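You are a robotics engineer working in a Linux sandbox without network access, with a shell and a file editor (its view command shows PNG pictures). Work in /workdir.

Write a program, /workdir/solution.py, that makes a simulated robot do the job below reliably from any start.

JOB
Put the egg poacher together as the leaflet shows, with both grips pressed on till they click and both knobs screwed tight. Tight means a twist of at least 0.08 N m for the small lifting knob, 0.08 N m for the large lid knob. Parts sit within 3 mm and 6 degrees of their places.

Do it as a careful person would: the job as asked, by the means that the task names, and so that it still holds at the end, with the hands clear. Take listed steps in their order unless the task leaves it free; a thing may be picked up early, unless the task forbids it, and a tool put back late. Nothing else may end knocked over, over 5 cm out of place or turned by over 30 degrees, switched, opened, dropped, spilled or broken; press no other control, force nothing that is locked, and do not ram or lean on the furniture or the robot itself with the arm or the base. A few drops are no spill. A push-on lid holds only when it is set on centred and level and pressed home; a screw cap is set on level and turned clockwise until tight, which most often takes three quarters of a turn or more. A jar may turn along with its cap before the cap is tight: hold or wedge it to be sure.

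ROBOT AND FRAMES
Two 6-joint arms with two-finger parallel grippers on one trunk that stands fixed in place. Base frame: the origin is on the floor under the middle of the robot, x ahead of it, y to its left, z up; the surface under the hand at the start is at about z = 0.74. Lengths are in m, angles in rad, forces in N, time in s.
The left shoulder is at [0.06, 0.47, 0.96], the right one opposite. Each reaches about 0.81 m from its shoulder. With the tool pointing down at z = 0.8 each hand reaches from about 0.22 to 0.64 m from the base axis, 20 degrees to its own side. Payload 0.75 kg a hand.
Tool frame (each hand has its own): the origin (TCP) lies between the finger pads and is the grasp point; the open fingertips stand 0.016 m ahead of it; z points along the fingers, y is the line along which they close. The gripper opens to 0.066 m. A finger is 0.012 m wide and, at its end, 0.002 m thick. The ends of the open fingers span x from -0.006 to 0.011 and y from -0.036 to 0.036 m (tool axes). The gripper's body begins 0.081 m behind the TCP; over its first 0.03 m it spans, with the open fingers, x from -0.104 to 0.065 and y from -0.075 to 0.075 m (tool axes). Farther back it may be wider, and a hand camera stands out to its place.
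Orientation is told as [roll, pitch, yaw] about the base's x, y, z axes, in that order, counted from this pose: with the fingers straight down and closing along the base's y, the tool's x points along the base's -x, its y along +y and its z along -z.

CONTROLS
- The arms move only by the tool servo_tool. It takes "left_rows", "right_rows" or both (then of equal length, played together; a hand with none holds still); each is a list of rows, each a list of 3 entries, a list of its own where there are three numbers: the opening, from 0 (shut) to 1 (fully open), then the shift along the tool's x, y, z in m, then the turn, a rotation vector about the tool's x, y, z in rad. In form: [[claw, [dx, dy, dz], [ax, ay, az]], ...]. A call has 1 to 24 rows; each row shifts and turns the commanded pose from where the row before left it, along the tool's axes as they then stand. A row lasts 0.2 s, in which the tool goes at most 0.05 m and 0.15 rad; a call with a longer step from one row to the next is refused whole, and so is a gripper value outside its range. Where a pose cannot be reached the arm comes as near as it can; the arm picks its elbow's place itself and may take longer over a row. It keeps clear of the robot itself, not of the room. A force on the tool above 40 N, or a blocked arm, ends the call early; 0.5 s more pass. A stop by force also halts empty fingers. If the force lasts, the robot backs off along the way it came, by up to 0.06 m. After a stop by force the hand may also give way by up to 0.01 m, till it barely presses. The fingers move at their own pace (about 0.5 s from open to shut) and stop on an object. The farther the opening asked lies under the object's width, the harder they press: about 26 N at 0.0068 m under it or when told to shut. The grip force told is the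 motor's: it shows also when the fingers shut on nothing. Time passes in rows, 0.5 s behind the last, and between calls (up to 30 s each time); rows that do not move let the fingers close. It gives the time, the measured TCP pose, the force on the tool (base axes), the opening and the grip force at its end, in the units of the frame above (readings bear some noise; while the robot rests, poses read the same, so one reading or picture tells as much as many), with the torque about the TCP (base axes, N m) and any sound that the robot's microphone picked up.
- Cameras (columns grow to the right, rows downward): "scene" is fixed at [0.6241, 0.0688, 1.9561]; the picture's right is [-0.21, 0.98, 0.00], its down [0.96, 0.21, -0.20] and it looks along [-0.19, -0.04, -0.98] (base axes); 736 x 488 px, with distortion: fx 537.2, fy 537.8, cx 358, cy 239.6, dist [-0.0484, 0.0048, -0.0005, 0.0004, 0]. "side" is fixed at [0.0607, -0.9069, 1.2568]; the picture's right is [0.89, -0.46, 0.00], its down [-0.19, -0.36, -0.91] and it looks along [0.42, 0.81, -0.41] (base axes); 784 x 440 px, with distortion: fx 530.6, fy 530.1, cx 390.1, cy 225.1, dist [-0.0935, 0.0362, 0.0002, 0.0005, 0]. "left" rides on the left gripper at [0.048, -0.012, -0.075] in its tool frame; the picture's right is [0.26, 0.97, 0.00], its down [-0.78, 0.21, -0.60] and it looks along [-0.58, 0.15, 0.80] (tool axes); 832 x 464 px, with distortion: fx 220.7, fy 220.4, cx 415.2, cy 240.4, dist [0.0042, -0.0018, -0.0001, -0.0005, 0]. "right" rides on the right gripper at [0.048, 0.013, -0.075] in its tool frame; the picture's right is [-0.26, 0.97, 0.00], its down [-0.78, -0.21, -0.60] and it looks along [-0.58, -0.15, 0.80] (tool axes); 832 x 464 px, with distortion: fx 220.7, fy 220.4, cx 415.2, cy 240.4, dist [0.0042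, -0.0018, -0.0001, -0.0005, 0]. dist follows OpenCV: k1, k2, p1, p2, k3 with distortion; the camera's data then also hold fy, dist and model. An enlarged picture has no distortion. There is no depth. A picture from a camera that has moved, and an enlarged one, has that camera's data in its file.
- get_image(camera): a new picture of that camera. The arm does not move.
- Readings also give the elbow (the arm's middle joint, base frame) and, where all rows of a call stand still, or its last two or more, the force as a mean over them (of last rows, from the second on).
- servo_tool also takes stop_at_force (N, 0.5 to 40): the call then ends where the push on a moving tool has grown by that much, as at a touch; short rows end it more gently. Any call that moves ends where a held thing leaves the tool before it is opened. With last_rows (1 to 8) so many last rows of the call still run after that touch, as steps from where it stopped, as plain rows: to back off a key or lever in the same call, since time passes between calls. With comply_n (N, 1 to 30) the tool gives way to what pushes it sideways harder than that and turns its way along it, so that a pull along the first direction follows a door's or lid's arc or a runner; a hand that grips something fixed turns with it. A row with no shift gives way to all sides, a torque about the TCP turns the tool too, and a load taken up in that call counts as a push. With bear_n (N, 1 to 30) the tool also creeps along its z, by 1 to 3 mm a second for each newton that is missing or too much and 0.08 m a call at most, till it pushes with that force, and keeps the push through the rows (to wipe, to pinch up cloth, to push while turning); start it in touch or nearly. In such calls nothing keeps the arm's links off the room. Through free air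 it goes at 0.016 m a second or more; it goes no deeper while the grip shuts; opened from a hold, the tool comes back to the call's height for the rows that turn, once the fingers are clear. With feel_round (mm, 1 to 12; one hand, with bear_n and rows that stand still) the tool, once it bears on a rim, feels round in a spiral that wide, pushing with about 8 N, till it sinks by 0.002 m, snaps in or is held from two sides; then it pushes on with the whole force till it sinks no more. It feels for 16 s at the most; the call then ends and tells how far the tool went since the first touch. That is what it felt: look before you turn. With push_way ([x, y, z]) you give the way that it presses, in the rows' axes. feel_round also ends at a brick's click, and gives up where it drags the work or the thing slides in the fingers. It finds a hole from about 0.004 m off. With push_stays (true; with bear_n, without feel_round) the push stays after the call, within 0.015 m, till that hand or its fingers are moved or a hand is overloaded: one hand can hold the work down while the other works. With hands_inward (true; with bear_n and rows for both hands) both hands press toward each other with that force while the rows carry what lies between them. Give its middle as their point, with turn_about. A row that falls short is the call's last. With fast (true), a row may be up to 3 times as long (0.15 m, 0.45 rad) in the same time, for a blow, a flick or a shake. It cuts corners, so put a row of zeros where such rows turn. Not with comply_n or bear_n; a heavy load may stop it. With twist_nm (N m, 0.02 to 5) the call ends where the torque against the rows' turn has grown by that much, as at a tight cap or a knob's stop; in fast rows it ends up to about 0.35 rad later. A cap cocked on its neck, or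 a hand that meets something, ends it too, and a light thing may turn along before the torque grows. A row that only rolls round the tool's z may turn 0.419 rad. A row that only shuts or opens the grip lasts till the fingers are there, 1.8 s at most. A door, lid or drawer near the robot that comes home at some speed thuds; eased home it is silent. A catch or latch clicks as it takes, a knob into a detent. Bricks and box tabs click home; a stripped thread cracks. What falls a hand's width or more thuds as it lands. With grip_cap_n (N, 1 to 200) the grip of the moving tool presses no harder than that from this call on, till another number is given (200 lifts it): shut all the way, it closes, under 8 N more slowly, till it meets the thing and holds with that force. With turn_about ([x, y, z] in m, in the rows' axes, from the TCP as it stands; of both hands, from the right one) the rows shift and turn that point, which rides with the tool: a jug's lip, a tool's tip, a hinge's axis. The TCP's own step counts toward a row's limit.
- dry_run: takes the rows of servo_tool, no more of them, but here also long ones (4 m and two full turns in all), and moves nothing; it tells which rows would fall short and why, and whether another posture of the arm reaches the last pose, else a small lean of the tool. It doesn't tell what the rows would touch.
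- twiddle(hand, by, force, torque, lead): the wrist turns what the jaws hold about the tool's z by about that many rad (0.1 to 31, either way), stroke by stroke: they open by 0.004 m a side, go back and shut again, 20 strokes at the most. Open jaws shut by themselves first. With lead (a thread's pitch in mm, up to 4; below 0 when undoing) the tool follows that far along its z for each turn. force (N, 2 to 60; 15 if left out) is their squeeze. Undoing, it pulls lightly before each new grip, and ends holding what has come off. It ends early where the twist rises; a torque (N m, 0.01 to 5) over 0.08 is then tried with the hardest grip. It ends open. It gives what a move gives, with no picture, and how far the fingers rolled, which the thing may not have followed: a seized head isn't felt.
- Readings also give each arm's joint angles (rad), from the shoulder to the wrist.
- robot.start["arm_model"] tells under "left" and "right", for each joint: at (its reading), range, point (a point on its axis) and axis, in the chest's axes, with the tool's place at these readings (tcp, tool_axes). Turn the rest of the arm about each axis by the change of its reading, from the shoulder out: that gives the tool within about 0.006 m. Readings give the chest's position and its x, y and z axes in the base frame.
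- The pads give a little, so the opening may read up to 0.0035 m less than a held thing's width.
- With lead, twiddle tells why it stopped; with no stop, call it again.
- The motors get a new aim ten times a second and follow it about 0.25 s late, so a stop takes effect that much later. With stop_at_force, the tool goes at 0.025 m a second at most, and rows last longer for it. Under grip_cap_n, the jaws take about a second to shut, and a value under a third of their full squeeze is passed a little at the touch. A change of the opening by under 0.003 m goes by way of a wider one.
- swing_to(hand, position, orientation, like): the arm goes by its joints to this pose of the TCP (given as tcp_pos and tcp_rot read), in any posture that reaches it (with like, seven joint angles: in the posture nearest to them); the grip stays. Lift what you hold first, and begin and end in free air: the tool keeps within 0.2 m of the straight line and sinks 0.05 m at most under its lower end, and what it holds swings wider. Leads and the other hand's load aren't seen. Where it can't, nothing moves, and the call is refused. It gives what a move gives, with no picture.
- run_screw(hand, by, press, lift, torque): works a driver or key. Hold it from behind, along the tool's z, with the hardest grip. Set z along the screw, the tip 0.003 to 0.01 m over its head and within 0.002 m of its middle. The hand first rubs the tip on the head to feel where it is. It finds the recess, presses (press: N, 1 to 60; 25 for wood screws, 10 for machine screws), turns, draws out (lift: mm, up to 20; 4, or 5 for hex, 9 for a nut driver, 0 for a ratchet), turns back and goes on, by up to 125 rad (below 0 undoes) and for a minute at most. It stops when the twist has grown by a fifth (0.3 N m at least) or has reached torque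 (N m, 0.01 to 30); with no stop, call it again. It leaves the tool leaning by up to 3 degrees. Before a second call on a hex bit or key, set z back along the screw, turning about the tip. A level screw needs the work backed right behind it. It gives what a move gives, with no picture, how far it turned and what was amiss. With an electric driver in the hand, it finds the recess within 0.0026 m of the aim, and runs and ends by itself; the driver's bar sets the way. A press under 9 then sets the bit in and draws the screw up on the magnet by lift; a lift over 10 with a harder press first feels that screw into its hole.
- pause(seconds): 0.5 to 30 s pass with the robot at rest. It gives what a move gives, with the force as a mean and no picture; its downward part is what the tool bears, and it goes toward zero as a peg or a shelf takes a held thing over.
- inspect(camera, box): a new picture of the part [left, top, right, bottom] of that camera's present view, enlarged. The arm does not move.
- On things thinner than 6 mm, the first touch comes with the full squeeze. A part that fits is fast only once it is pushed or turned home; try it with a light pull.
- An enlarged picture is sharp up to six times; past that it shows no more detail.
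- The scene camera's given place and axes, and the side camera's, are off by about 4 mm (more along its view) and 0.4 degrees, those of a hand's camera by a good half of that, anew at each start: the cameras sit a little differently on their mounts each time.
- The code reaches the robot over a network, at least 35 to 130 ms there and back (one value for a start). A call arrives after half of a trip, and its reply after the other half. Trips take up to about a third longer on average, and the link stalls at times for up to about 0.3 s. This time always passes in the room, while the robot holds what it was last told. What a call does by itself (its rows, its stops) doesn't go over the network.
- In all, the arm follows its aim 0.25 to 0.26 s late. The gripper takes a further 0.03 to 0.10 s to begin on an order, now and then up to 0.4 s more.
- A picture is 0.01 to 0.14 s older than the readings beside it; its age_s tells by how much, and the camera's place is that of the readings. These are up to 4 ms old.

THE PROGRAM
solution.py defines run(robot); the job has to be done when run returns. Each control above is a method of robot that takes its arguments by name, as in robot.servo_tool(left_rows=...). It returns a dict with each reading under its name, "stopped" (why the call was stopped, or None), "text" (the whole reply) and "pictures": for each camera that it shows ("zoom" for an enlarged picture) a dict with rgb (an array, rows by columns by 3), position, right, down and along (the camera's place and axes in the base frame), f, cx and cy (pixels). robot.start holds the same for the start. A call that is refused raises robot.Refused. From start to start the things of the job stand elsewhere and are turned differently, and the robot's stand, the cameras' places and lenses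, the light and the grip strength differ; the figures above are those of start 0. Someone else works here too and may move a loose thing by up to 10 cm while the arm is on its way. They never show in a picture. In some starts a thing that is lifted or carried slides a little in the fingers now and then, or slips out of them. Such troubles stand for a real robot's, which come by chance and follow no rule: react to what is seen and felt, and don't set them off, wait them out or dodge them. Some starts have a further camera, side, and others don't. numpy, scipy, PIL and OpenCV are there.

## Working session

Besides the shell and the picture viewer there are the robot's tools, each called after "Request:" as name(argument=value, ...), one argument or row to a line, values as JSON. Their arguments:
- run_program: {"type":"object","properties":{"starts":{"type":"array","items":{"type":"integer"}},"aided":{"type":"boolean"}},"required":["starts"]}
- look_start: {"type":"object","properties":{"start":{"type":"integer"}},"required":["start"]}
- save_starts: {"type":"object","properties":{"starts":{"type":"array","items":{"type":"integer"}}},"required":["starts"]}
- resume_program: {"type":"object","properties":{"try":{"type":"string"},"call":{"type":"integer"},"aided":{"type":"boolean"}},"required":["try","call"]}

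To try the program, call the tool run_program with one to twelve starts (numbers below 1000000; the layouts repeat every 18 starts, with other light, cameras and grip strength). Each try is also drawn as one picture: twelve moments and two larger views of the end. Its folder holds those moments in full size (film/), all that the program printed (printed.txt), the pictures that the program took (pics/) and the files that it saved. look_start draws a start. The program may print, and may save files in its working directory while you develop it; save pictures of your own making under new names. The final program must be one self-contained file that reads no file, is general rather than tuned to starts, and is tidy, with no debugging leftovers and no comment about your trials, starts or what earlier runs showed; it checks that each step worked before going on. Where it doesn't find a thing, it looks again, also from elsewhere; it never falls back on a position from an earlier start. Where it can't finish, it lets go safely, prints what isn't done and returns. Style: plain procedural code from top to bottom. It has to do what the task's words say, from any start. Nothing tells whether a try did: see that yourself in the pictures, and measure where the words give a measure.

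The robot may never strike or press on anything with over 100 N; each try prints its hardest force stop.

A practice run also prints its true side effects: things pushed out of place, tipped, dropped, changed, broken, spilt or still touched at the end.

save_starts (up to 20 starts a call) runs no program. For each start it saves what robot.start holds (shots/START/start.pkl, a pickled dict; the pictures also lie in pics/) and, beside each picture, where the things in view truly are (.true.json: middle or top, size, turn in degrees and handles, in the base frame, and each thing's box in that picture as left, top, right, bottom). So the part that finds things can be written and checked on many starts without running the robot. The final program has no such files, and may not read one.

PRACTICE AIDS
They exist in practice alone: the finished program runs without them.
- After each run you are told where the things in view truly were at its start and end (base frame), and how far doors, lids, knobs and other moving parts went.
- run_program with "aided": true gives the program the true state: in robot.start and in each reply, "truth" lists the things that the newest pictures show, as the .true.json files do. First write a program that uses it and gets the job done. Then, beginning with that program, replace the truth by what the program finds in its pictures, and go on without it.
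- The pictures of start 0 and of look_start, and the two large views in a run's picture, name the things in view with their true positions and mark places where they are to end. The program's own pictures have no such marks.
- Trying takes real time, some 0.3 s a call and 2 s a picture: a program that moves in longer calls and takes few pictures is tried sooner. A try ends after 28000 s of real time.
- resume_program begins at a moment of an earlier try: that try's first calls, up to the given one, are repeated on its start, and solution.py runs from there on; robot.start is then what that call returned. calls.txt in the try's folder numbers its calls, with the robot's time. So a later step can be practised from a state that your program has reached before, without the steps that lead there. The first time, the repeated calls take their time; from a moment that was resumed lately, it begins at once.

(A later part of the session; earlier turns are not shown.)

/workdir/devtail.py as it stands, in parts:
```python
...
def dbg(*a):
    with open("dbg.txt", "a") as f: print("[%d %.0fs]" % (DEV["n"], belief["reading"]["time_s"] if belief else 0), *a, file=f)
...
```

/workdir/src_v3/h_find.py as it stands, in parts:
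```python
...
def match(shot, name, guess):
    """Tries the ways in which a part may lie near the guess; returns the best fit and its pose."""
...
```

```bash
cd /workdir; python3 - <<'E'
import re
n=0
for s in (7,8,15,10,2):
    blocks=re.split(r'(?m)^(?=\[\d+ \d+s\] PLAN)',open(f'runs/015_start{s}/dbg.txt').read())
    for b in blocks[1:]:
        if re.match(r'.*PLAN (cup|lid)',b) and b.count('lined')>(1 if s in(7,) else 2) and 'REST' not in b:
            for l in b.splitlines():
                if re.search('PLAN|lined|enter|push|seated|MISS',l): print(s,re.sub(r' +',' ',re.sub(r'(F \[.*?\]).*',r'\1',l)))
E
```

```text
7 [492 638s] PLAN cup 4 right cost 2.0 pitch 25
7 [518 670s] lined d [ 0.6 0.6 7.5 0.1 0.3 -0.1] F [-4.0, -3.0, 0.1]
7 [519 671s] enter d [ 1.6 -0.4 5.2 -0. -0.1 -0. ] F [3.7, 2.8, -2.3]
7 [520 672s] push0 d [ 2. 0.5 5.6 0.2 -0.2 0.1] F [6.6, 4.9, -0.9]
7 [522 672s] seated d [ 2. 0.8 5.5 0.4 -0.6 0. ] F [6.6, 4.9, -0.9]
7 [533 682s] lined d [ 0.5 0.4 7.1 -0. 0.2 -0.1] F [-4.7, -3.9, 0.5]
7 [534 684s] enter d [-0.4 1.8 7.1 0.1 0.3 0.5] F [5.5, 3.4, -0.6]
7 [535 685s] enter d [ 1.4 0.5 6.6 -0.1 -0.1 0.3] F [6.9, 5.2, -0.4]
7 [548 696s] lined d [ 0.7 -0.6 8.4 -0.1 0.1 -0.1] F [-6.8, -5.8, 0.2]
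7 [549 698s] enter d [ 0.6 0.5 7.2 0.1 0.2 -0.1] F [-2.3, -3.2, 1.9]
7 [550 699s] enter d [-0.5 0.3 4.9 0. 0.4 -0.1] F [-4.7, -2.6, 1.5]
7 [551 700s] push0 d [-0.2 0.4 4.9 0. 0.4 -0.1] F [-3.5, -2.5, 1.3]
7 [553 700s] seated d [ 0. 0.4 4.5 0. 0.3 -0.1] F [-3.5, -2.5, 1.3]
7 [565 711s] lined d [ 0.5 -0.3 6.2 0.1 -0.2 -0.1] F [1.8, 1.8, 2.0]
7 [566 712s] enter d [-1.3 -0.2 2.7 0.2 0.4 -0. ] F [-4.9, -4.0, 1.0]
7 [567 714s] push0 d [-1.1 -0.2 1.1 0.2 0.4 -0. ] F [-7.0, -4.2, 1.9]
7 [569 714s] seated d [-1.3 -0.1 1. 0. 0.5 0.2] F [-7.0, -4.2, 1.9]
7 [573 717s] MISS cup 4 [1.07 0.07 0.28 0.05] 
7 [803 974s] PLAN cup 2 left cost 4.1 pitch 15
7 [830 998s] lined d [-0.4 0.1 5.6 -0.2 0.1 0. ] F [-0.7, -0.1, -2.8]
7 [831 999s] enter d [ 1.6 0.3 5.8 -0.1 -0.2 0.1] F [-4.6, 2.9, -0.4]
7 [832 1000s] enter d [ 1.8 -0.3 5.8 -0.3 -0.3 0. ] F [-2.0, 0.2, 0.1]
7 [847 1014s] lined d [-0.6 1. 7.2 -0.1 0.4 -0. ] F [-3.6, 2.0, -0.5]
7 [848 1016s] enter d [-0.6 0.2 2.8 -0.2 0.4 0. ] F [-6.4, 5.2, 0.5]
7 [849 1017s] push0 d [ 1.6 -1.1 2.9 -0.5 -0.1 -0. ] F [-1.0, 0.1, 1.3]
7 [851 1017s] seated d [ 0.2 -0.5 2.4 -0.4 0.9 0.9] F [-1.0, 0.1, 1.3]
7 [855 1020s] MISS cup 2 [0.25 0.03 0.52 0.67] 
7 [1115 1306s] PLAN lid right cost 0.7 pitch 35
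7 [1143 1339s] lined d [-0.2 0. 9.7 -0.2 0.1 -0. ] F [3.8, 4.7, -6.3]
7 [1144 1340s] enter d [-0.5 -0.1 6.3 0. -0.2 0.1] F [9.1, 8.8, -5.0]
7 [1145 1341s] enter d [ 1.1 0.6 6.1 0.3 -0.6 0.2] F [-0.5, 0.2, -2.6]
7 [1151 1346s] lined d [ 0.3 0.3 11.3 0.3 -0.2 0. ] F [8.8, 9.3, -4.9]
7 [1152 1348s] enter d [ 1.5 -0.6 8.6 0.2 -0.3 -0. ] F [-1.7, -2.6, -2.7]
7 [1153 1349s] enter d [ 2.2 0.4 8.9 0.3 -0.5 -0.1] F [0.3, -0.1, -1.9]
7 [1160 1355s] lined d [-0. -0.9 11.3 -0.2 -0. 0. ] F [5.6, 7.0, -6.8]
7 [1161 1357s] enter d [-0.7 -1.1 3.3 0. -0.3 0.2] F [3.4, 3.6, -2.7]
7 [1162 1358s] push3 d [-0.5 -1.3 0.6 0. -0.4 -0. ] F [2.9, 2.8, 0.1]
7 [1164 1358s] seated d [-0.9 -0.8 0.3 0.1 -0.1 -0.3] F [2.9, 2.8, 0.1]
7 [1168 1362s] MISS lid [1.34 0.43 0.1 0.25] 
8 [421 580s] PLAN cup 3 right cost 3.0 pitch 35
8 [442 602s] lined d [-0.1 -0.2 6.8 0.1 0.3 -0.1] F [-3.6, -8.4, 0.6]
8 [443 603s] enter d [ 0.3 -0. 4. -0.1 0.3 0. ] F [-4.7, -7.7, 0.7]
8 [444 604s] push0 d [0.7 0.6 4.1 0.1 0.1 0. ] F [1.0, 0.7, 0.6]
8 [446 604s] seated d [0.7 0.7 3.6 0.1 0.2 0. ] F [1.0, 0.7, 0.6]
8 [457 615s] lined d [ 0.1 0.7 12.6 0.3 0. -0.3] F [-4.8, -7.5, 0.4]
8 [458 617s] enter d [ 1.9 3.7 10.5 0.6 -0.2 0. ] F [-0.9, -1.2, 1.3]
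8 [459 618s] enter d [1.3 2.8 5.5 0.4 0.1 0. ] F [0.3, 1.0, 1.1]
8 [469 628s] lined d [ 0.5 -1.4 7.3 0.1 -0.1 -0.1] F [2.7, 4.5, -1.3]
8 [470 629s] enter d [ 0.3 -0.1 4.1 0.3 0. 0.2] F [0.4, 0.7, 0.9]
8 [471 630s] push0 d [0.1 0.6 2.9 0.3 0. 0.4] F [-1.2, -0.1, 1.0]
8 [473 630s] seated d [0.1 0.5 2.4 0.3 0.1 0.3] F [-1.2, -0.1, 1.0]
8 [477 634s] MISS cup 3 [0.51 0.39 0.3 0.35] 
```

```bash
cd /workdir && wc -l src/*.py && cat mk.sh && cat src/a_base.py src/b_shapes.py src/c_arm.py
```

```text
  107 src/a_base.py
  178 src/b_shapes.py
   54 src/c_arm.py
  188 src/d_filter.py
  298 src/e_vision.py
  171 src/f_motion.py
  262 src/g_plan.py
  179 src/h_find.py
  210 src/i_hands.py
  332 src/j_job.py
 1979 total
#!/bin/bash
# mk.sh [experiment.py]: dev build of solution.py
cd /workdir; ( echo 'import os; os.environ["OMP_NUM_THREADS"]=os.environ["OPENBLAS_NUM_THREADS"]="1"'; cat src/*.py $1 devtail.py ) > solution.py; python3 -c "import solution"
"""Puts the egg poacher together: grips, cup plate, lifting knob, six cups, lid, lid knob.

The parts are found by fitting their outlines to pictures. One Kalman filter holds the poses of the parts and
cameras and the errors of both arms, so that every picture from a hand also tells where that hand truly is.
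"""
import functools
import itertools

import cv2
import numpy as np
from scipy.linalg import block_diag, eigh
from scipy.spatial.transform import Rotation

cv2.setNumThreads(1)

MM = 0.001
DEG = np.pi / 180
UP = np.array([0.0, 0.0, 1.0])
HANDS = ("left", "right")
SIDE = {"left": 1, "right": -1}
OTHER = {"left": "right", "right": "left"}
TABLE_Z = 0.740
BOARD_Z = 0.752
TIPPED = 45 * DEG


class Mishap(Exception):
    """Something is not as the step expects it."""


# ---------------------------------------------------------------- poses

def turn(vector):
    return cv2.Rodrigues(np.asarray(vector, float))[0]


def turn_z(angle):
    return turn([0, 0, angle])


def turn_vector(matrix):
    return Rotation.from_matrix(matrix).as_rotvec()


def frame(place=(0, 0, 0), axes=np.eye(3)):
    pose = np.eye(4)
    pose[:3, :3], pose[:3, 3] = axes, place
    return pose


def inverse(pose):
    return frame(-pose[:3, :3].T @ pose[:3, 3], pose[:3, :3].T)


def carry(pose, points):
    return np.asarray(points) @ pose[:3, :3].T + pose[:3, 3]


def nudged(pose, change):
    """The pose shifted by change[:3] and turned about its own origin by change[3:]."""
    return frame(pose[:3, 3] + change[:3], turn(change[3:]) @ pose[:3, :3])


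def shifted(pose, shift):
    return frame(pose[:3, 3] + shift, pose[:3, :3])


def gap(pose, goal):
    """The change that nudges pose to goal."""
    return np.r_[goal[:3, 3] - pose[:3, 3], turn_vector(goal[:3, :3] @ pose[:3, :3].T)]


def lever(offset):
    """Maps a small change at one point of a body to the same change at a point that lies offset away."""
    matrix = np.eye(6)
    matrix[:3, 3:] = [[0, offset[2], -offset[1]], [-offset[2], 0, offset[0]], [offset[1], -offset[0], 0]]
    return matrix


def length(vectors):
    return np.linalg.norm(vectors, axis=-1)


def unit(vectors):
    return vectors / np.maximum(length(vectors), 1e-12)[..., None]


def wrapped(angle, period=2 * np.pi):
    return (angle + period / 2) % period - period / 2


def heading(pose):
    return np.arctan2(pose[1, 0] - pose[0, 1], pose[0, 0] + pose[1, 1])


def tilt(pose):
    return np.arccos(np.clip(pose[2, 2], -1, 1))


def level(pose):
    return frame(pose[:3, 3], turn_z(heading(pose)))


def grid(xs, ys, z=0.0):
    return np.array([(x, y, z) for x in xs for y in ys])


# ---------------------------------------------------------------- shapes (given in mm)

def lathe(profile, sharp=(), at=(0, 0), holes=()):
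    """A turned surface. The profile (radius, height) runs up the outside; sharp lists corners that show as lines."""
    points = np.array(profile, float) * MM
    steps = np.diff(points, axis=0)
    return {"points": points, "normals": unit(np.c_[steps[:, 1], -steps[:, 0]]), "sharp": sharp,
            "at": np.array([*at, 0.0]) * MM, "holes": holes}


BLOCK_SIGNS = np.array(list(itertools.product((-1, 1), repeat=3)))
BLOCK_FACES = [np.flatnonzero(BLOCK_SIGNS[:, axis] == sign) for axis in range(3) for sign in (-1, 1)]
BLOCK_EDGES = [(*np.intersect1d(BLOCK_FACES[a], BLOCK_FACES[b]), a, b)
               for a, b in itertools.combinations(range(6), 2) if a // 2 != b // 2]


def block(corners, rounding=0.0, tracked=True):
    """A solid with six faces, swollen by the rounding; its corners come in the order of BLOCK_SIGNS."""
    corners = np.array(corners, float) * MM
    middles = np.array([corners[face].mean(0) for face in BLOCK_FACES])
    normals = unit(np.array([np.cross(corners[f[3]] - corners[f[0]], corners[f[2]] - corners[f[1]])
                             for f in BLOCK_FACES]))
    normals *= np.sign(np.sum(normals * (middles - corners.mean(0)), 1))[:, None]
    return {"corners": corners, "normals": normals, "offsets": np.sum(normals * middles, 1),
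            "rounding": rounding * MM, "tracked": tracked}


def box(middle, size, rounding=0.0, tracked=True):
    return block(np.array(middle) + BLOCK_SIGNS * (np.array(size) / 2 - rounding), rounding, tracked)


def shape(lathes=(), blocks=(), tint=None):
    points = [part["at"] + [r, 0, z] for part in lathes for r, z in part["points"]]
    points += [corner for part in blocks for corner in part["corners"]]
    middle = UP * (np.max(points, 0) + np.min(points, 0)) / 2
    return {"lathes": lathes, "blocks": blocks, "tint": tint, "middle": middle,
            "radius": length(np.array(points) - middle).max() + 3 * MM}


FINGER_BLADE = [(-18.3, 4.6, -31.4), (-1.55, 0, 15.5), (-18.3, 19.8, -31.4), (-1.55, 1.9, 15.5),
                (18.4, 4.6, -31.4), (8.35, 0, 15.5), (18.4, 19.8, -31.4), (8.35, 1.9, 15.5)]


def fingers(width):
    """The shape of a hand's fingers in its tool frame."""
    half, blocks = width / MM / 2, [box((0, 0, -80), (40, 160, 20), tracked=False)]
    for side in (-1, 1):
        blocks += [block((np.array(FINGER_BLADE) + [0, half, 0]) * [1, side, 1]),
                   box((15, side * (half + 15), -44), (20, 21, 20), tracked=False),
                   box((-3, side * (half + 16), -52), (46, 22, 38), tracked=False)]
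    return shape(blocks=blocks)


@functools.lru_cache
def hand_solids(width):
    """The blocks that make up a whole hand, stacked; the tracked ones are the fingers' blades."""
    body = [((52, 0, -80), (20, 44, 22)), ((-55, 0, -112), (100, 48, 56)), ((0, 0, -155), (70, 110, 150))]
    blocks = fingers(width)["blocks"] + [box(middle, size, tracked=False) for middle, size in body]
    return {key: np.array([part[key] for part in blocks]) for key in blocks[0]}


HOLE_RADIUS = 30.4
HOLE_ANGLES = np.radians(range(30, 360, 60))
HOLES = [(76 * np.cos(angle), 76 * np.sin(angle)) for angle in HOLE_ANGLES]
SHAPES = {
    "board": shape(blocks=[box((0, 0, 6), (350, 900, 12), 2.5)], tint="light"),
    "pan": shape([lathe([(0, 0), (106.5, 0), (112.6, 6), (112.6, 43), (119.8, 45), (119.8, 62), (124, 63.7), (124, 64),
                         (119, 64), (117, 61), (117, 47), (110, 47), (110, 8), (106, 4), (0, 4)],
                        sharp=(7, 8, 10, 11, 13))],
                 [part for side in (-1, 1) for part in (box((side * 139.3, 0, 50.2), (46, 53.9, 3.4), 0.6),
                                                        box((side * 150, 0, 57), (5.4, 39.8, 13), 0.8))]),
    "plate": shape([lathe([(0, 0), (115.3, 0), (115.3, 2.9), (9.8, 2.9), (9.8, 14.2), (8.8, 15.2), (2.9, 15.2),
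                           (2.9, 24), (2, 25), (0, 25)], sharp=(2,), holes=HOLES)]
                   + [lathe([(HOLE_RADIUS + 0.1, 2.9), (HOLE_RADIUS, 2.9), (HOLE_RADIUS, 0), (HOLE_RADIUS + 0.1, 0)],
                            sharp=(1,), at=at) for at in HOLES]),
    "lid": shape([lathe([(113, 0), (116, 0), (116, 8), (123.9, 9.2), (123.9, 9.6), (115.7, 11.6), (115.7, 21.1),
                         (112.7, 21.3), (113, 0), (116, 0)], sharp=(4, 6, 7)),
                  lathe([(0, 48.2), (10.8, 48.2), (10.8, 59.8), (9.8, 60.8), (2.9, 60.8), (2.9, 68.8), (2, 69.8),
                         (0, 69.8)])]),
    "cup": shape([lathe([(0, 0), (16.7, 0), (23.3, 6), (28, 17), (29, 27.3), (34.9, 27.3), (34.9, 29.1), (27.4, 29.1),
                         (25.5, 17), (21, 7), (16, 2), (0, 2)], sharp=(6, 7))],
                 [box((31, 0, 37.9), (3.7, 15.8, 20), 1)], "yellow"),
    "grip": shape(blocks=[box((0, 0, 11), (26, 70, 22), 4.2)], tint="red"),
    "small knob": shape([lathe([(0, 0), (9, 0), (9, 4.6), (13, 10.2), (13, 23), (10, 26), (0, 26)], sharp=(5,))],
                        tint="red"),
    "large knob": shape([lathe([(0, 0), (10.5, 0), (10.5, 5), (20, 10.4), (20, 24.8), (17, 28), (0, 28)], sharp=(5,))],
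                        tint="grey"),
}


def spread(start, end, spacing):
    count = int(np.clip(length(end - start) / spacing, 1, 40))
    return start + (np.arange(count)[:, None] + 0.5) / count * (end - start)


def lathe_lines(part, eye, spacing):
    """Yields points, directions and outward normals of the lines that show from the eye, and which are outline."""
    points, normals, eye = part["points"], part["normals"], eye - part["at"]
    for index in range(1, len(points) - 1):
        (radius, height), before, after = points[index], normals[index - 1], normals[index]
        if before[0] * after[1] - before[1] * after[0] <= 0 and index not in part["sharp"]:
            continue
        angles = np.linspace(0, 2 * np.pi, int(np.clip(2 * np.pi * radius / spacing, 6, 240)), endpoint=False)
        out = np.c_[np.cos(angles), np.sin(angles), 0 * angles]
        faces = [n[0] * (out @ eye - radius) + n[1] * (eye[2] - height) > 0 for n in (before, after)]
        outline = faces[0] != faces[1]
        shown = faces[0] | faces[1] if index in part["sharp"] else outline
        out, mean = out[shown], unit(before + after)
        yield (part["at"] + radius * out + height * UP, out[:, [1, 0, 2]] * [-1, 1, 0], mean[0] * out + mean[1] * UP,
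               outline[shown])
    for start, end, normal in zip(points, points[1:], normals):
        if normal[0] < 0.1 or length(end - start) < 3 * MM:
            continue
        cosine = (start[0] + normal[1] * (start[1] - eye[2]) / normal[0]) / max(length(eye[:2]), 1e-9)
        for sign in (-1, 1) if abs(cosine) < 0.95 else ():
            angle = np.arctan2(eye[1], eye[0]) + sign * np.arccos(cosine)
            out = np.array([np.cos(angle), np.sin(angle), 0])
            low, high = start[0] * out + start[1] * UP, end[0] * out + end[1] * UP
            yield part["at"] + spread(low, high, spacing), unit(high - low), normal[0] * out + normal[1] * UP, True


def block_lines(part, eye, spacing, alone):
    faces = part["normals"] @ eye > part["offsets"] + part["rounding"]
    for first, second, a, b in BLOCK_EDGES if part["tracked"] else ():
        if faces[a] != faces[b]:
            start, end = part["corners"][first], part["corners"][second]
            out = unit(np.cross(end - start, start - eye))
            out *= np.sign(out @ (part["normals"][a] + part["normals"][b]))
            yield spread(start, end, spacing) + part["rounding"] * out, unit(end - start), out, alone


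def shape_lines(form, eye, spacing):
    pieces = [piece for part in form["lathes"] for piece in lathe_lines(part, eye, spacing)]
    pieces += [piece for part in form["blocks"] for piece in block_lines(part, eye, spacing / 2, not form["lathes"])]
    points, ways, outs = (np.concatenate([np.broadcast_to(p[k], p[0].shape) for p in pieces]) for k in range(3))
    return points, ways, outs, np.concatenate([np.broadcast_to(p[3], len(p[0])) for p in pieces])


def lathe_hides(part, eye, rays):
    eye = eye - part["at"]
    (r0, z0), (r1, z1) = part["points"][:-1].T, part["points"][1:].T
    flat = z0 == z1
    slope = (r1 - r0) / np.where(flat, 1, z1 - z0)
    base, rise = r0 + slope * (eye[2] - z0), slope * rays[:, 2:]
    a = np.sum(rays[:, :2] ** 2, 1)[:, None] - rise ** 2
    b = (rays[:, :2] @ eye[:2])[:, None] - base * rise
    with np.errstate(invalid="ignore", divide="ignore"):
        root = np.sqrt(b * b - a * (eye[:2] @ eye[:2] - base ** 2))
        part_way = np.stack([(-b - root) / a, (-b + root) / a])
        heights = eye[2] + part_way * rays[:, 2:]
        walls = (part_way > 0) & (part_way < 1) & ((heights - z0) * (heights - z1) < 0)
        part_way = (z0[flat] - eye[2]) / rays[:, 2:]
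        spots = eye[:2] + part_way[..., None] * rays[:, None, :2]
        floors = (part_way > 0) & (part_way < 1) & ((length(spots) - r0[flat]) * (length(spots) - r1[flat]) < 0)
        for hole in part["holes"]:
            floors &= length(spots - np.array(hole) * MM) > HOLE_RADIUS * MM
    return walls.any((0, 2)) | floors.any(1)


def block_hides(part, eye, rays, margin):
    room = part["offsets"] + 0.6 * part["rounding"] + margin - part["normals"] @ eye
    pace = rays @ part["normals"].T
    part_way = room / np.where(pace == 0, 1e-12, pace)
    return np.where(pace < 0, part_way, 0).max(1).clip(0) < np.where(pace >= 0, part_way, 1).min(1).clip(max=1)


def shape_hides(form, eye, points, margin=0.0):
    """Which points the shape hides from the eye; all in the shape's frame."""
    rays = points - eye
    nearest = np.clip(rays @ (form["middle"] - eye) / np.sum(rays ** 2, 1), 0, 1)
    hidden = length(eye + nearest[:, None] * rays - form["middle"]) < form["radius"]
    if hidden.any():
        rays = rays[hidden]
        hidden[hidden] = np.any([lathe_hides(part, eye, rays) for part in form["lathes"]]
                                + [block_hides(part, eye, rays, margin) for part in form["blocks"]], axis=0)
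    return hidden


# ---------------------------------------------------------------- the arms' geometry

FULL_OPENING = 0.066
TOOL_DOWN = np.diag([-1.0, 1.0, -1.0])
SHOULDER = {hand: np.array([0.06, 0.47 * SIDE[hand], 0.96]) for hand in HANDS}
UPPER_ARM = np.array([0.0596, 0.0, 0.3])
FOREARM = 0.3
WRIST_TO_TCP = 0.1997
JOINT_AXES = np.eye(3)[[2, 1, 1, 2, 1, 2]]
JOINT_LINKS = np.array([0 * UP, UPPER_ARM, FOREARM * UP, 0 * UP, 0 * UP, WRIST_TO_TCP * UP])
JOINT_LOW = np.array([-3.054, -1.815, 0.035, -3.054, -1.833, -3.054])
JOINT_HIGH = np.array([3.054, 1.222, 3.107, 3.054, 2.199, 3.054])


def read_pose(reading, hand):
    axes = Rotation.from_euler("xyz", reading[hand + "_tcp_rot"]).as_matrix() @ TOOL_DOWN
    return frame(reading[hand + "_tcp_pos"], axes)


def read_joints(reading, hand):
    return solve_arm(hand, read_pose(reading, hand))


def arm_chain(hand, joints):
    """A point on each joint's axis, the axes, and the tool's pose."""
    place, axes, points, ways = SHOULDER[hand], np.eye(3), [], []
    for angle, axis, link in zip(joints, JOINT_AXES, JOINT_LINKS):
        points.append(place)
        ways.append(axes @ axis)
        axes = axes @ turn(angle * axis)
        place = place + axes @ link
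    return np.array(points), np.array(ways), frame(place, axes)


def arm_jacobian(hand, joints):
    points, ways, tool = arm_chain(hand, joints)
    return np.c_[np.cross(ways, tool[:3, 3] - points), ways].T


def wrist_offset(hand, pose):
    return pose[:3, 3] - WRIST_TO_TCP * pose[:3, 2] - SHOULDER[hand]


def solve_arm(hand, pose):
    """The joint angles for a tool pose, with the elbow up; the arm is stretched toward what it cannot reach."""
    wrist, upper = wrist_offset(hand, pose), length(UPPER_ARM)
    bend = np.arccos(np.clip((wrist @ wrist - upper ** 2 - FOREARM ** 2) / (2 * upper * FOREARM), -1, 1))
    slant = np.arctan2(length(wrist[:2]), wrist[2]) - np.arctan2(FOREARM * np.sin(bend), upper + FOREARM * np.cos(bend))
    waist, crank = np.arctan2(wrist[1], wrist[0]), np.arctan2(UPPER_ARM[0], UPPER_ARM[2])
    rest = (turn_z(waist) @ turn([0, slant + bend, 0])).T @ pose[:3, :3]
    return np.array([waist, slant - crank, bend + crank, np.arctan2(rest[1, 2], rest[0, 2]),
                     np.arccos(np.clip(rest[2, 2], -1, 1)), np.arctan2(rest[2, 1], -rest[2, 0])])
```

```bash
cd /workdir && cat src/d_filter.py src/e_vision.py
```

```text
# ---------------------------------------------------------------- what is believed about the world

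CUPS = [f"cup {n}" for n in range(1, 7)]
GRIPS = ["grip 1", "grip 2"]
KNOBS = ["small knob", "large knob"]
LARGE = ["pan", "plate", "lid"]
FASTENED = GRIPS + KNOBS
THINGS = ["board"] + LARGE + GRIPS + CUPS + KNOBS
KIND = {name: name.rstrip(" 123456") for name in THINGS}

# An arm's errors, six numbers each: its joints' offsets, their sag, and a rest at the tool that changes as it moves.
OFFSET_SPREAD = np.array([1.0, 1.5, 2.0, 2.5, 2.5, 3.0]) * DEG
SAG_SPREAD = np.array([0.01, 0.25, 0.25, 0.2, 0.2, 0.1]) * DEG
REST_SPREAD = np.repeat([0.4 * MM, 0.12 * DEG], 3)

SIZES = {name: 6 for name in THINGS + ["scene", "left camera", "right camera", "left base", "right base"]}
SIZES.update(left=18, right=18)
SLOT = {name: slice(end - size, end) for (name, size), end in zip(SIZES.items(), np.cumsum(list(SIZES.values())))}
COUNT = sum(SIZES.values())

# How far a thing may stray unseen: standing loose, when it is gripped or let go, and sliding in the fingers.
LOOSE = np.array([2 * MM, 2 * MM, 0.2 * MM, 0.1 * DEG, 0.1 * DEG, 2 * DEG])
HANDLED = np.repeat([1.2 * MM, 2.5 * DEG], 3)
SLIDING = np.array([3 * MM, 0.3 * MM, 3 * MM, 1 * DEG, 6 * DEG, 1 * DEG])

belief = {}


def start_belief(start):
    belief.update(value={}, holder=dict.fromkeys(THINGS), lost={}, cov=np.zeros((COUNT, COUNT)), reading=start,
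                  joints={hand: read_joints(start, hand) for hand in HANDS})
    believe("scene", camera_pose(start["pictures"]["scene"]), [5 * MM, 5 * MM, 10 * MM] + [0.5 * DEG] * 3)
    for hand in HANDS:
        mount = inverse(read_pose(start, hand)) @ camera_pose(start["pictures"][hand])
        believe(hand + " camera", mount, [2.5 * MM] * 3 + [0.25 * DEG] * 3, hand)
        believe(hand + " base", frame(SHOULDER[hand]), [4 * MM] * 3 + [0.25 * DEG] * 3)
        believe(hand, np.zeros(18), np.r_[OFFSET_SPREAD, SAG_SPREAD, REST_SPREAD])
        # The joints' errors turn the tool by degrees but shift it by millimetres only.
        filter_update(locate(hand)[1][:3], np.zeros(3), np.full(3, 7 * MM))


def believe(name, value, spread, holder=None):
    """Starts afresh on one entry. The pose of a thing with a holder counts in that hand's or part's frame."""
    belief["value"][name], belief["holder"][name] = value, holder
    belief["cov"][SLOT[name]] = 0
    belief["cov"][:, SLOT[name]] = 0
    doubt(name, spread)


def doubt(name, spread):
    belief["cov"][SLOT[name], SLOT[name]] += np.diag(np.square(spread))


def doubt_turn(name, spread):
    """Allows for a part having turned about its own axis."""
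    belief["cov"][SLOT[name], SLOT[name]][3:, 3:] += np.outer(*2 * [spread * belief["value"][name][:3, 2]])


def snapshot():
    return {key: belief[key].copy() for key in ("value", "holder", "cov")}


def recall(saved):
    belief.update({key: entry.copy() for key, entry in saved.items()})


def known(names=THINGS):
    return [name for name in names if name in belief["value"]]


def forget(name):
    belief["lost"][name] = pose_of(name)
    belief["holder"][name] = None
    del belief["value"][name]


def riders(name):
    """All that a hand or a part carries, directly or not."""
    return [rider for other in known() if belief["holder"][other] == name for rider in (other, *riders(other))]


def take_reading(reading):
    """Takes new joint readings; the farther an arm has gone, the less is known of the rest of its error."""
    belief["reading"] = reading
    for hand in HANDS:
        joints = read_joints(reading, hand)
        keep = 0.93 * np.exp(-length(joints - belief["joints"][hand]))
        rest = slice(SLOT[hand].stop - 6, SLOT[hand].stop)
        belief["joints"][hand] = joints
        belief["value"][hand] = belief["value"][hand] * np.repeat([1, 1, keep], 6)
        belief["cov"][rest] *= keep
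        belief["cov"][:, rest] *= keep
        belief["cov"][rest, rest] += np.diag(REST_SPREAD ** 2) * (1 - keep ** 2)


def joint_loads(hand, joints):
    """How hard the arm's weight turns each joint, as a share of the most that it can."""
    points, ways, tool = arm_chain(hand, joints)
    masses = [(1, 0.8, (points[1] + 2 * points[2]) / 3), (2, 0.75, (points[2] + points[3]) / 2),
              (5, 0.6, carry(tool, [-0.015, 0, -0.1]))]
    torques = [sum(mass * np.cross(at - point, -UP) @ way for last, mass, at in masses if last >= joint)
               for joint, (point, way) in enumerate(zip(points, ways))]
    return np.array(torques) / [1, 0.85, 0.35, 0.06, 0.06, 0.009]


def joint_errors(hand, joints):
    errors = belief["value"][hand]
    return errors[:6] + errors[6:12] * joint_loads(hand, joints)


def base_error(hand):
    return belief["value"][hand + " base"] @ frame(-SHOULDER[hand])


def locate_tool(hand):
    joints = belief["joints"][hand]
    bent = joints + joint_errors(hand, joints)
    pose = nudged(base_error(hand) @ arm_chain(hand, bent)[2], belief["value"][hand][12:])
    slope, jacobian = np.zeros((6, COUNT)), arm_jacobian(hand, bent)
    slope[:, SLOT[hand]] = np.c_[jacobian, jacobian * joint_loads(hand, joints), np.eye(6)]
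    slope[:, SLOT[hand + " base"]] = lever(pose[:3, 3] - SHOULDER[hand])
    return pose, slope


def joints_for(hand, pose):
    """What the joints read when the tool truly is at this pose."""
    bent = solve_arm(hand, inverse(base_error(hand)) @ nudged(pose, -belief["value"][hand][12:]))
    return bent - joint_errors(hand, bent)


def locate(name):
    """The pose of a hand, camera or thing in the world, and how it changes with the filter's numbers."""
    if name in HANDS:
        return locate_tool(name)
    pose, slope, axes = belief["value"][name], np.zeros((6, COUNT)), np.eye(3)
    if belief["holder"][name]:
        holder, slope = locate(belief["holder"][name])
        pose, axes = holder @ pose, holder[:3, :3]
        slope = lever(pose[:3, 3] - holder[:3, 3]) @ slope
    slope[:, SLOT[name]] = np.kron(np.eye(2), axes)
    return pose, slope


def pose_of(name):
    return locate(name)[0]


def place_of(name):
    return pose_of(name)[:3, 3]


def hand_over(name, holder, spread):
    """From now on the part rides with this hand or part, or with none."""
    pose, slope = locate(name)
    if holder:
        base, base_slope = locate(holder)
        slope = np.kron(np.eye(2), base[:3, :3].T) @ (slope - lever(pose[:3, 3] - base[:3, 3]) @ base_slope)
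        pose = inverse(base) @ pose
    mapping = np.eye(COUNT)
    mapping[SLOT[name]] = slope
    belief["cov"] = mapping @ belief["cov"] @ mapping.T
    belief["value"][name], belief["holder"][name] = pose, holder
    doubt(name, spread)


def changed(values, change):
    return {name: value + change[SLOT[name]] if name in HANDS else nudged(value, change[SLOT[name]])
            for name, value in values.items()}


def filter_gain(slope, weight):
    """The gain for measurements of slope @ state whose inverse covariance is weight."""
    spread = belief["cov"] @ slope.T
    return np.linalg.solve((np.eye(len(slope)) + weight @ slope @ spread).T, spread.T).T


def filter_narrow(gain, slope, weight):
    cov = belief["cov"] - gain @ weight @ slope @ belief["cov"]
    belief["cov"] = (cov + cov.T) / 2


def filter_update(slope, misses, spread):
    weight = np.diag(1 / np.square(spread))
    gain = filter_gain(slope, weight)
    belief["value"] = changed(belief["value"], gain @ weight @ misses)
    filter_narrow(gain, slope, weight)


# ---------------------------------------------------------------- fitting outlines to pictures

WAYS = 8
POOR_FIT = 0.5
NUDGED = np.array([4 * MM, 4 * MM, 2 * MM, 2 * DEG, 2 * DEG, 4 * DEG])
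RANDOM = np.random.default_rng(0)


def camera_pose(picture):
    axes = Rotation.from_matrix(np.c_[picture["right"], picture["down"], picture["along"]]).as_matrix()
    return frame(picture["position"], axes)


def make_shot(camera, picture):
    image = cv2.GaussianBlur(np.float32(picture["rgb"]), (0, 0), 0.8)
    red, green, blue = np.moveaxis(image + 4, 2, 0)
    tints = {"yellow": np.clip((np.log(green / blue) - 1.5 * np.abs(np.log(red / green)) - 0.14) / 0.2, 0, 1),
             "red": np.clip((0.66 - green / red) / 0.12, 0, 1) * np.clip((blue / green - 0.62) / 0.12, 0, 1),
             "grey": np.clip((blue / red - 0.62) / 0.24, 0, 0.5), "light": 3 * np.log(red)}
    return {"camera": camera if camera == "scene" else camera + " camera", "image": image, "tints": tints,
            "focal": np.array([picture["f"], picture.get("fy", picture["f"])]),
            "centre": np.array([picture["cx"], picture["cy"]]), "dist": np.array(picture.get("dist", np.zeros(5))),
            "size": np.array(image.shape[1::-1])}


def project(shot, points):
    """Pixels of points in the camera's frame."""
    x, y = np.clip(points[..., :2] / np.maximum(points[..., 2:], 1e-4), -2.5, 2.5).T
    k1, k2, p1, p2, k3 = shot["dist"]
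    r2 = np.minimum(x * x + y * y, 1.2 * np.sum((shot["size"] / 2 / shot["focal"]) ** 2))
    scale = 1 + r2 * (k1 + r2 * (k2 + r2 * k3))
    bent = [x * scale + 2 * p1 * x * y + p2 * (r2 + 2 * x * x), y * scale + 2 * p2 * x * y + p1 * (r2 + 2 * y * y)]
    return np.array(bent).T * shot["focal"] + shot["centre"]


def inside(shot, pixels, border=4):
    return np.all((pixels >= border) & (pixels < shot["size"] - border), -1)


def sample(image, pixels):
    pixels = np.float32(pixels)
    return cv2.remap(image, pixels[..., 0], pixels[..., 1], cv2.INTER_LINEAR, borderMode=cv2.BORDER_REPLICATE)


def scenery():
    """Pose, its slope and shape of all that can show in a picture."""
    forms = {name: SHAPES[KIND[name]] for name in known()}
    forms.update({hand: fingers(belief["reading"][hand + "_grip_width"]) for hand in HANDS})
    return {name: (*locate(name), form) for name, form in forms.items()}


def arm_balls(hand, joints, tool):
    """Middles and radii of balls that enclose an arm and its hand, all but the fingers."""
    points = arm_chain(hand, joints)[0]
    links = np.r_[np.linspace(points[1], points[2], 7), np.linspace(points[2], points[3], 7)]
    body = [(0, y, -0.075) for y in (-0.06, -0.03, 0, 0.03, 0.06)] + [(0.045, 0, -0.075)]
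    body += [(x, 0, -0.11) for x in (-0.085, -0.045, 0)] + [(0, 0, -0.15)]
    return np.r_[links, carry(tool, body)], np.repeat([0.055, 0.034, 0.045], [14, 9, 1])


def hidden_by_arms(shot, scene, eye, points):
    hidden = np.zeros(len(points), bool)
    rays = points - eye
    for hand in HANDS:
        middles, radii = arm_balls(hand, belief["joints"][hand], scene[hand][0])
        if shot["camera"] == hand + " camera":
            middles, radii = middles[:14], radii[:14]
        nearest = np.clip(rays @ (middles - eye).T / np.sum(rays ** 2, 1)[:, None], 0, 1)
        hidden |= np.any(length(eye + nearest[..., None] * rays[:, None] - middles) < radii, 1)
    return hidden


def visible_lines(shot, names):
    """For each name, the points of its lines that should show in the picture, in its own frame."""
    scene, camera = scenery(), pose_of(shot["camera"])
    eye, lines = camera[:3, 3], {}
    for name in names:
        pose, _, form = scene[name]
        own_eye = carry(inverse(pose), eye)
        middle = carry(inverse(camera) @ pose, form["middle"])
        spacing = 6 * max(middle[2], 0.07) / shot["focal"][0]
        points, ways, outs, outline = shape_lines(form, own_eye, spacing)
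        seen = carry(inverse(camera) @ pose, points)
        keep = np.flatnonzero((seen[:, 2] > 0.02) & inside(shot, project(shot, seen)))
        keep = keep[~shape_hides(form, own_eye, points[keep] + 0.4 * MM * outs[keep])]
        for other, (other_pose, _, other_form) in scene.items():
            if other not in (name, "board") and len(keep):
                spots = carry(inverse(other_pose) @ pose, points[keep] + 1.5 * MM * unit(own_eye - points[keep]))
                keep = keep[~shape_hides(other_form, carry(inverse(other_pose), eye), spots,
                                         1.2 * MM if other in HANDS else -1.5 * MM)]
        keep = keep[~hidden_by_arms(shot, scene, eye, carry(pose, points[keep]))]
        if len(keep) >= 6:
            lines[name] = {"points": points[keep], "ways": ways[keep], "outs": outs[keep], "outline": outline[keep],
                           "tint": form["tint"], "share": len(keep) / len(points)}
    return lines


def draw_lines(shot, lines):
    """Adds to the lines their pixels and normals as now believed, and how the pixels move with the thing."""
    camera, camera_slope = locate(shot["camera"])
    for name, line in lines.items():
        pose, slope = locate(name)
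        view = inverse(camera) @ pose
        seen = carry(view, line["points"])
        pixels = project(shot, seen)
        flow = np.stack([(project(shot, seen + 1e-5 * axis) - pixels) / 1e-5 for axis in camera[:3, :3]], 2)
        along, out = (np.einsum("nij,nj->ni", flow, line[key] @ pose[:3, :3].T) for key in ("ways", "outs"))
        normals = unit(along[:, ::-1] * [1, -1])
        normals *= np.where(np.sum(normals * out, 1) < 0, -1, 1)[:, None]
        arms = line["points"] @ pose[:3, :3].T
        flow = np.dstack([flow, np.cross(arms[:, None], flow)])
        line.update(pixels=pixels, normals=normals, flow=flow, across=np.einsum("ni,nij->nj", normals, flow),
                    slope=slope - lever(pose[:3, 3] - camera[:3, 3]) @ camera_slope,
                    noise=np.hypot(0.45, 0.15 * MM * shot["focal"][0] / np.maximum(seen[:, 2], 0.02)))


def edge_maps(shot):
    """For each of WAYS directions, how clearly each pixel lies on an edge that faces that way (0 to 255)."""
    if "edges" not in shot:
        image = shot["image"]
        soft = cv2.GaussianBlur(image, (0, 0), 2.5)
        light = soft.mean(2, keepdims=True) + 20
        dx, dy = (cv2.Sobel(image - 0.7 * soft, -1, *order, scale=1 / 8) / light for order in ((1, 0), (0, 1)))
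        xx, xy, yy = np.sum(dx * dx, 2), np.sum(dx * dy, 2), np.sum(dy * dy, 2)
        total = xx + yy + 1e-9
        strength = 255 * total / (total + 0.04 ** 2)
        shot["edges"] = [np.uint8(strength * np.clip((float(np.cos(a)) * (xx - yy) + float(np.sin(a)) * 2 * xy)
                                                     / total * 2.2 - 1.1, 0, 1))
                         for a in np.arange(WAYS) * 2 * np.pi / WAYS]
    return shot["edges"]


def near_edge_maps(shot, reach):
    size = 2 * int(reach) + 1
    return np.array([cv2.blur(cv2.dilate(edges, np.ones((size, size), np.uint8)), (size, size))
                     for edges in edge_maps(shot)])


def line_scores(shot, maps, pixels, normals, tint, outline, reach):
    """How well each point of each trial placing (trials by points by 2) lies on an edge of the right kind."""
    def index(spots):
        spots = np.clip(np.rint(spots), 0, shot["size"] - 1).astype(np.int32)
        return spots[..., 1], spots[..., 0]

    ways = np.rint(np.arctan2(normals[..., 1], normals[..., 0]) * WAYS / np.pi).astype(int) % WAYS
    scores = maps[(ways, *index(pixels))] / np.float32(255)
    if tint:
        step = (reach + 1) * normals
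        fall = shot["tints"][tint][index(pixels - step)] - shot["tints"][tint][index(pixels + step)]
        scores = scores + fall.clip(-1, 1) * outline
    return scores * inside(shot, pixels, 1)


def edge_profiles(shot, line, reach):
    """Looks across each point of a line, in half pixels; gives where the edges lie, how strong and how clear."""
    steps = np.arange(-reach - 1.5, reach + 1.6, 0.5)
    spots = line["pixels"][:, None] + steps[:, None] * line["normals"][:, None]
    along = line["normals"][:, None, ::-1] * [1.5, -1.5]
    before, middle, after = (sample(shot["image"], spots + k * along) for k in (-1, 0, 1))
    colours = (before + middle + after) / 3
    light = colours.mean((1, 2))[:, None] + 20
    change = length(colours[:, 2:] - colours[:, :-2]) / light
    sideways = length(after - before)[:, 2:-2] / 3 / light
    low, peak, high = change[:, :-2], change[:, 1:-1], change[:, 2:]
    clear = peak ** 2 / (peak ** 2 + 0.04 ** 2) * (peak >= low) * (peak > high) * (sideways < 0.6 * peak)
    return steps[2:-2] + 0.25 * np.clip((high - low) / np.maximum(2 * peak - low - high, 1e-9), -1, 1), peak, clear


def doubtful_modes(lines):
    """The changes of the belief, each of one standard deviation, that move the lines most, and by how many pixels."""
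    values, vectors = eigh(belief["cov"], driver="ev")
    root = vectors * np.sqrt(values.clip(0))
    moves = np.concatenate([line["across"] @ (line["slope"] @ root) for line in lines.values()])
    modes = eigh(moves.T @ moves, driver="ev")[1]
    sizes = np.percentile(np.abs(moves @ modes), 97, axis=0) + 1e-9
    chosen = np.argsort(-sizes)[:np.clip(np.sum(sizes > 0.7), 1, 14)]
    return root @ modes[:, chosen], sizes[chosen]


def search_widely(shot, lines, modes, sizes):
    """Tries many mixtures of the modes, from coarse to fine, and returns the one that fits the picture best."""
    picks = {name: RANDOM.permutation(len(line["pixels"]))[:max(360 // len(lines), 40)] for name, line in lines.items()}
    flows = {name: np.float32(line["flow"][picks[name]] @ (line["slope"] @ modes)) for name, line in lines.items()}
    trials = np.r_[np.zeros((1, len(sizes))), 1.2 * RANDOM.standard_normal((1500, len(sizes)))]
    reach = np.clip(sizes.max() / 2, 2, 16)
    for _ in range(int(np.log(reach) / np.log(1.6)) + 2):
        maps = near_edge_maps(shot, reach)
        scores = np.hstack([line_scores(shot, maps, np.float32(line["pixels"][picks[name]])
                                        + np.moveaxis(flows[name] @ np.float32(trials.T), 2, 0),
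                                        np.float32(line["normals"][picks[name]]), line["tint"],
                                        line["outline"][picks[name]], reach) for name, line in lines.items()])
        best = trials[np.argsort(0.004 * np.sum(trials ** 2, 1) - scores.mean(1))[:40]]
        steps = np.minimum(reach / sizes / np.sqrt(len(sizes)) * 1.5, 0.6)
        trials = np.r_[best, np.repeat(best, 14, 0) + steps * RANDOM.standard_normal((560, len(sizes)))]
        reach = max(reach / 1.6, 1)
    return best[0]


def search_nearby(shot, lines, modes, sizes, mixture):
    """Lets many mixtures near the one that is drawn slide onto their nearest edges, and returns the best."""
    across = np.concatenate([line["across"] @ line["slope"] @ modes for line in lines.values()])
    noise = np.concatenate([line["noise"] for line in lines.values()])
    places, _, clear = (np.concatenate(part) for part in zip(*(edge_profiles(shot, line, 18) for line in lines.values())))
    below = np.maximum.accumulate(np.where(clear > 0.3, places, -99), 1)
    above = np.minimum.accumulate(np.where(clear > 0.3, places, 99)[:, ::-1], 1)[:, ::-1]
    nearest, clear = np.where(places - below < above - places, below, above), cv2.dilate(clear, np.ones((1, 7)))
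    trials = mixture + RANDOM.standard_normal((120, len(sizes))) * np.minimum(6 / sizes, 1.2) * RANDOM.random((120, 1))
    trials[0] = mixture
    for reach in (5, 4, 3, 2, 1.5, 1):
        moved = trials @ across.T - across @ mixture
        index = np.arange(len(across)), np.clip(np.rint(2 * moved).astype(int) + places.shape[1] // 2, 0,
                                                places.shape[1] - 1)
        misses = nearest[index] - moved
        weights = 1 / (1 + (misses / np.maximum(reach, 2 * noise)) ** 2) ** 2
        normal = (weights[:, None] * across.T) @ across + 4 * np.eye(len(sizes))
        trials = trials + np.linalg.solve(normal, ((weights * misses) @ across - 4 * trials)[..., None])[..., 0]
    return trials[np.argmax(np.sum(weights * clear[index], 1) - 0.5 * np.sum(trials ** 2, 1))]


def line_equations(shot, line, reach):
    """The normal equations for a small change of the thing's pose that lays its lines on the picture's edges."""
    places, peak, clear = edge_profiles(shot, line, reach)
    pick = np.arange(len(places)), np.argmax(clear * peak ** 0.3 * np.exp(-0.7 * (places / reach) ** 2), 1)
    misses, clear, noise = places[pick], clear[pick], line["noise"]
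    weights = clear * inside(shot, line["pixels"]) / (1 + (misses / np.maximum(2 * noise, reach / 2.5)) ** 2) ** 2
    line["on edge"] = (clear > 0.3) & (np.abs(misses) < 2.5 * noise)
    weights = weights / noise ** 2 / (2 + weights.sum() / 40)
    return line["across"].T @ (weights[:, None] * line["across"]), line["across"].T @ (weights * misses)


def fit_lines(shot, names):
    """Fits the named things to a picture, updates the belief with those that fit, and returns their lines."""
    prior = belief["value"]
    lines = visible_lines(shot, names)
    if not lines:
        return lines
    draw_lines(shot, lines)
    modes, sizes = doubtful_modes(lines)
    mixture = search_widely(shot, lines, modes, sizes) if sizes.max() > 3 else 0 * sizes
    belief["value"] = changed(prior, modes @ mixture)
    draw_lines(shot, lines)
    change = modes @ search_nearby(shot, lines, modes, sizes, mixture)
    belief["value"] = changed(prior, change)
    lines = visible_lines(shot, names)
    for count, reach in enumerate((3, 2.5, 2.5, 2.5)):
        draw_lines(shot, lines)
        equations = {name: line_equations(shot, line, reach) for name, line in lines.items()}
        used = [name for name in lines if count == 0 or lines[name]["on edge"].mean() >= POOR_FIT]
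        if not used:
            belief["value"] = prior
            return lines
        slope = np.concatenate([lines[name]["slope"] for name in used])
        weight = block_diag(*[equations[name][0] for name in used])
        gain = filter_gain(slope, weight)
        change = gain @ (np.concatenate([equations[name][1] for name in used]) + weight @ slope @ change)
        belief["value"] = changed(prior, change)
    filter_narrow(gain, slope, weight)
    return lines


def fit_of(name, *views, unseen=0.0):
    """The share of the lines of a part, and of what it carries, that lie on edges."""
    found = [view[part]["on edge"] for view in views for part in (name, *riders(name))
             if part in view and view[part]["share"] > 0.15]
    return np.concatenate(found).mean() if sum(map(len, found)) > 12 else unseen


def try_fit(shot, name):
    """How well and where a part fits the picture; the belief stays as it is."""
    before = snapshot()
    fit, value = fit_of(name, fit_lines(shot, [name, *riders(name)])), belief["value"][name]
    recall(before)
    return fit, value


def observe(shot, names):
    """Like fit_lines, but a part that fits clearly better a little way off is taken to have shifted."""
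    before = snapshot()
    lines = fit_lines(shot, names)
    after, shifts = snapshot(), {}
    for name in [name for name in THINGS if name in lines and fit_of(name, lines, unseen=1) < 0.75]:
        holder = belief["holder"][name]
        if holder in THINGS and name in FASTENED or any(name in riders(base) for base in shifts):
            continue
        doubt(name, 2 * SLIDING if holder in HANDS else 2 * LOOSE if name == "pan" else NUDGED)
        fit, value = try_fit(shot, name)
        if fit > max(fit_of(name, lines) + 0.12, 0.65):
            shifts[name] = value
        recall(after)
    if not shifts:
        return lines
    recall(before)
    for name, value in shifts.items():
        belief["value"][name] = value
        doubt(name, LOOSE if name == "pan" else NUDGED / 2)
    return fit_lines(shot, names)
```

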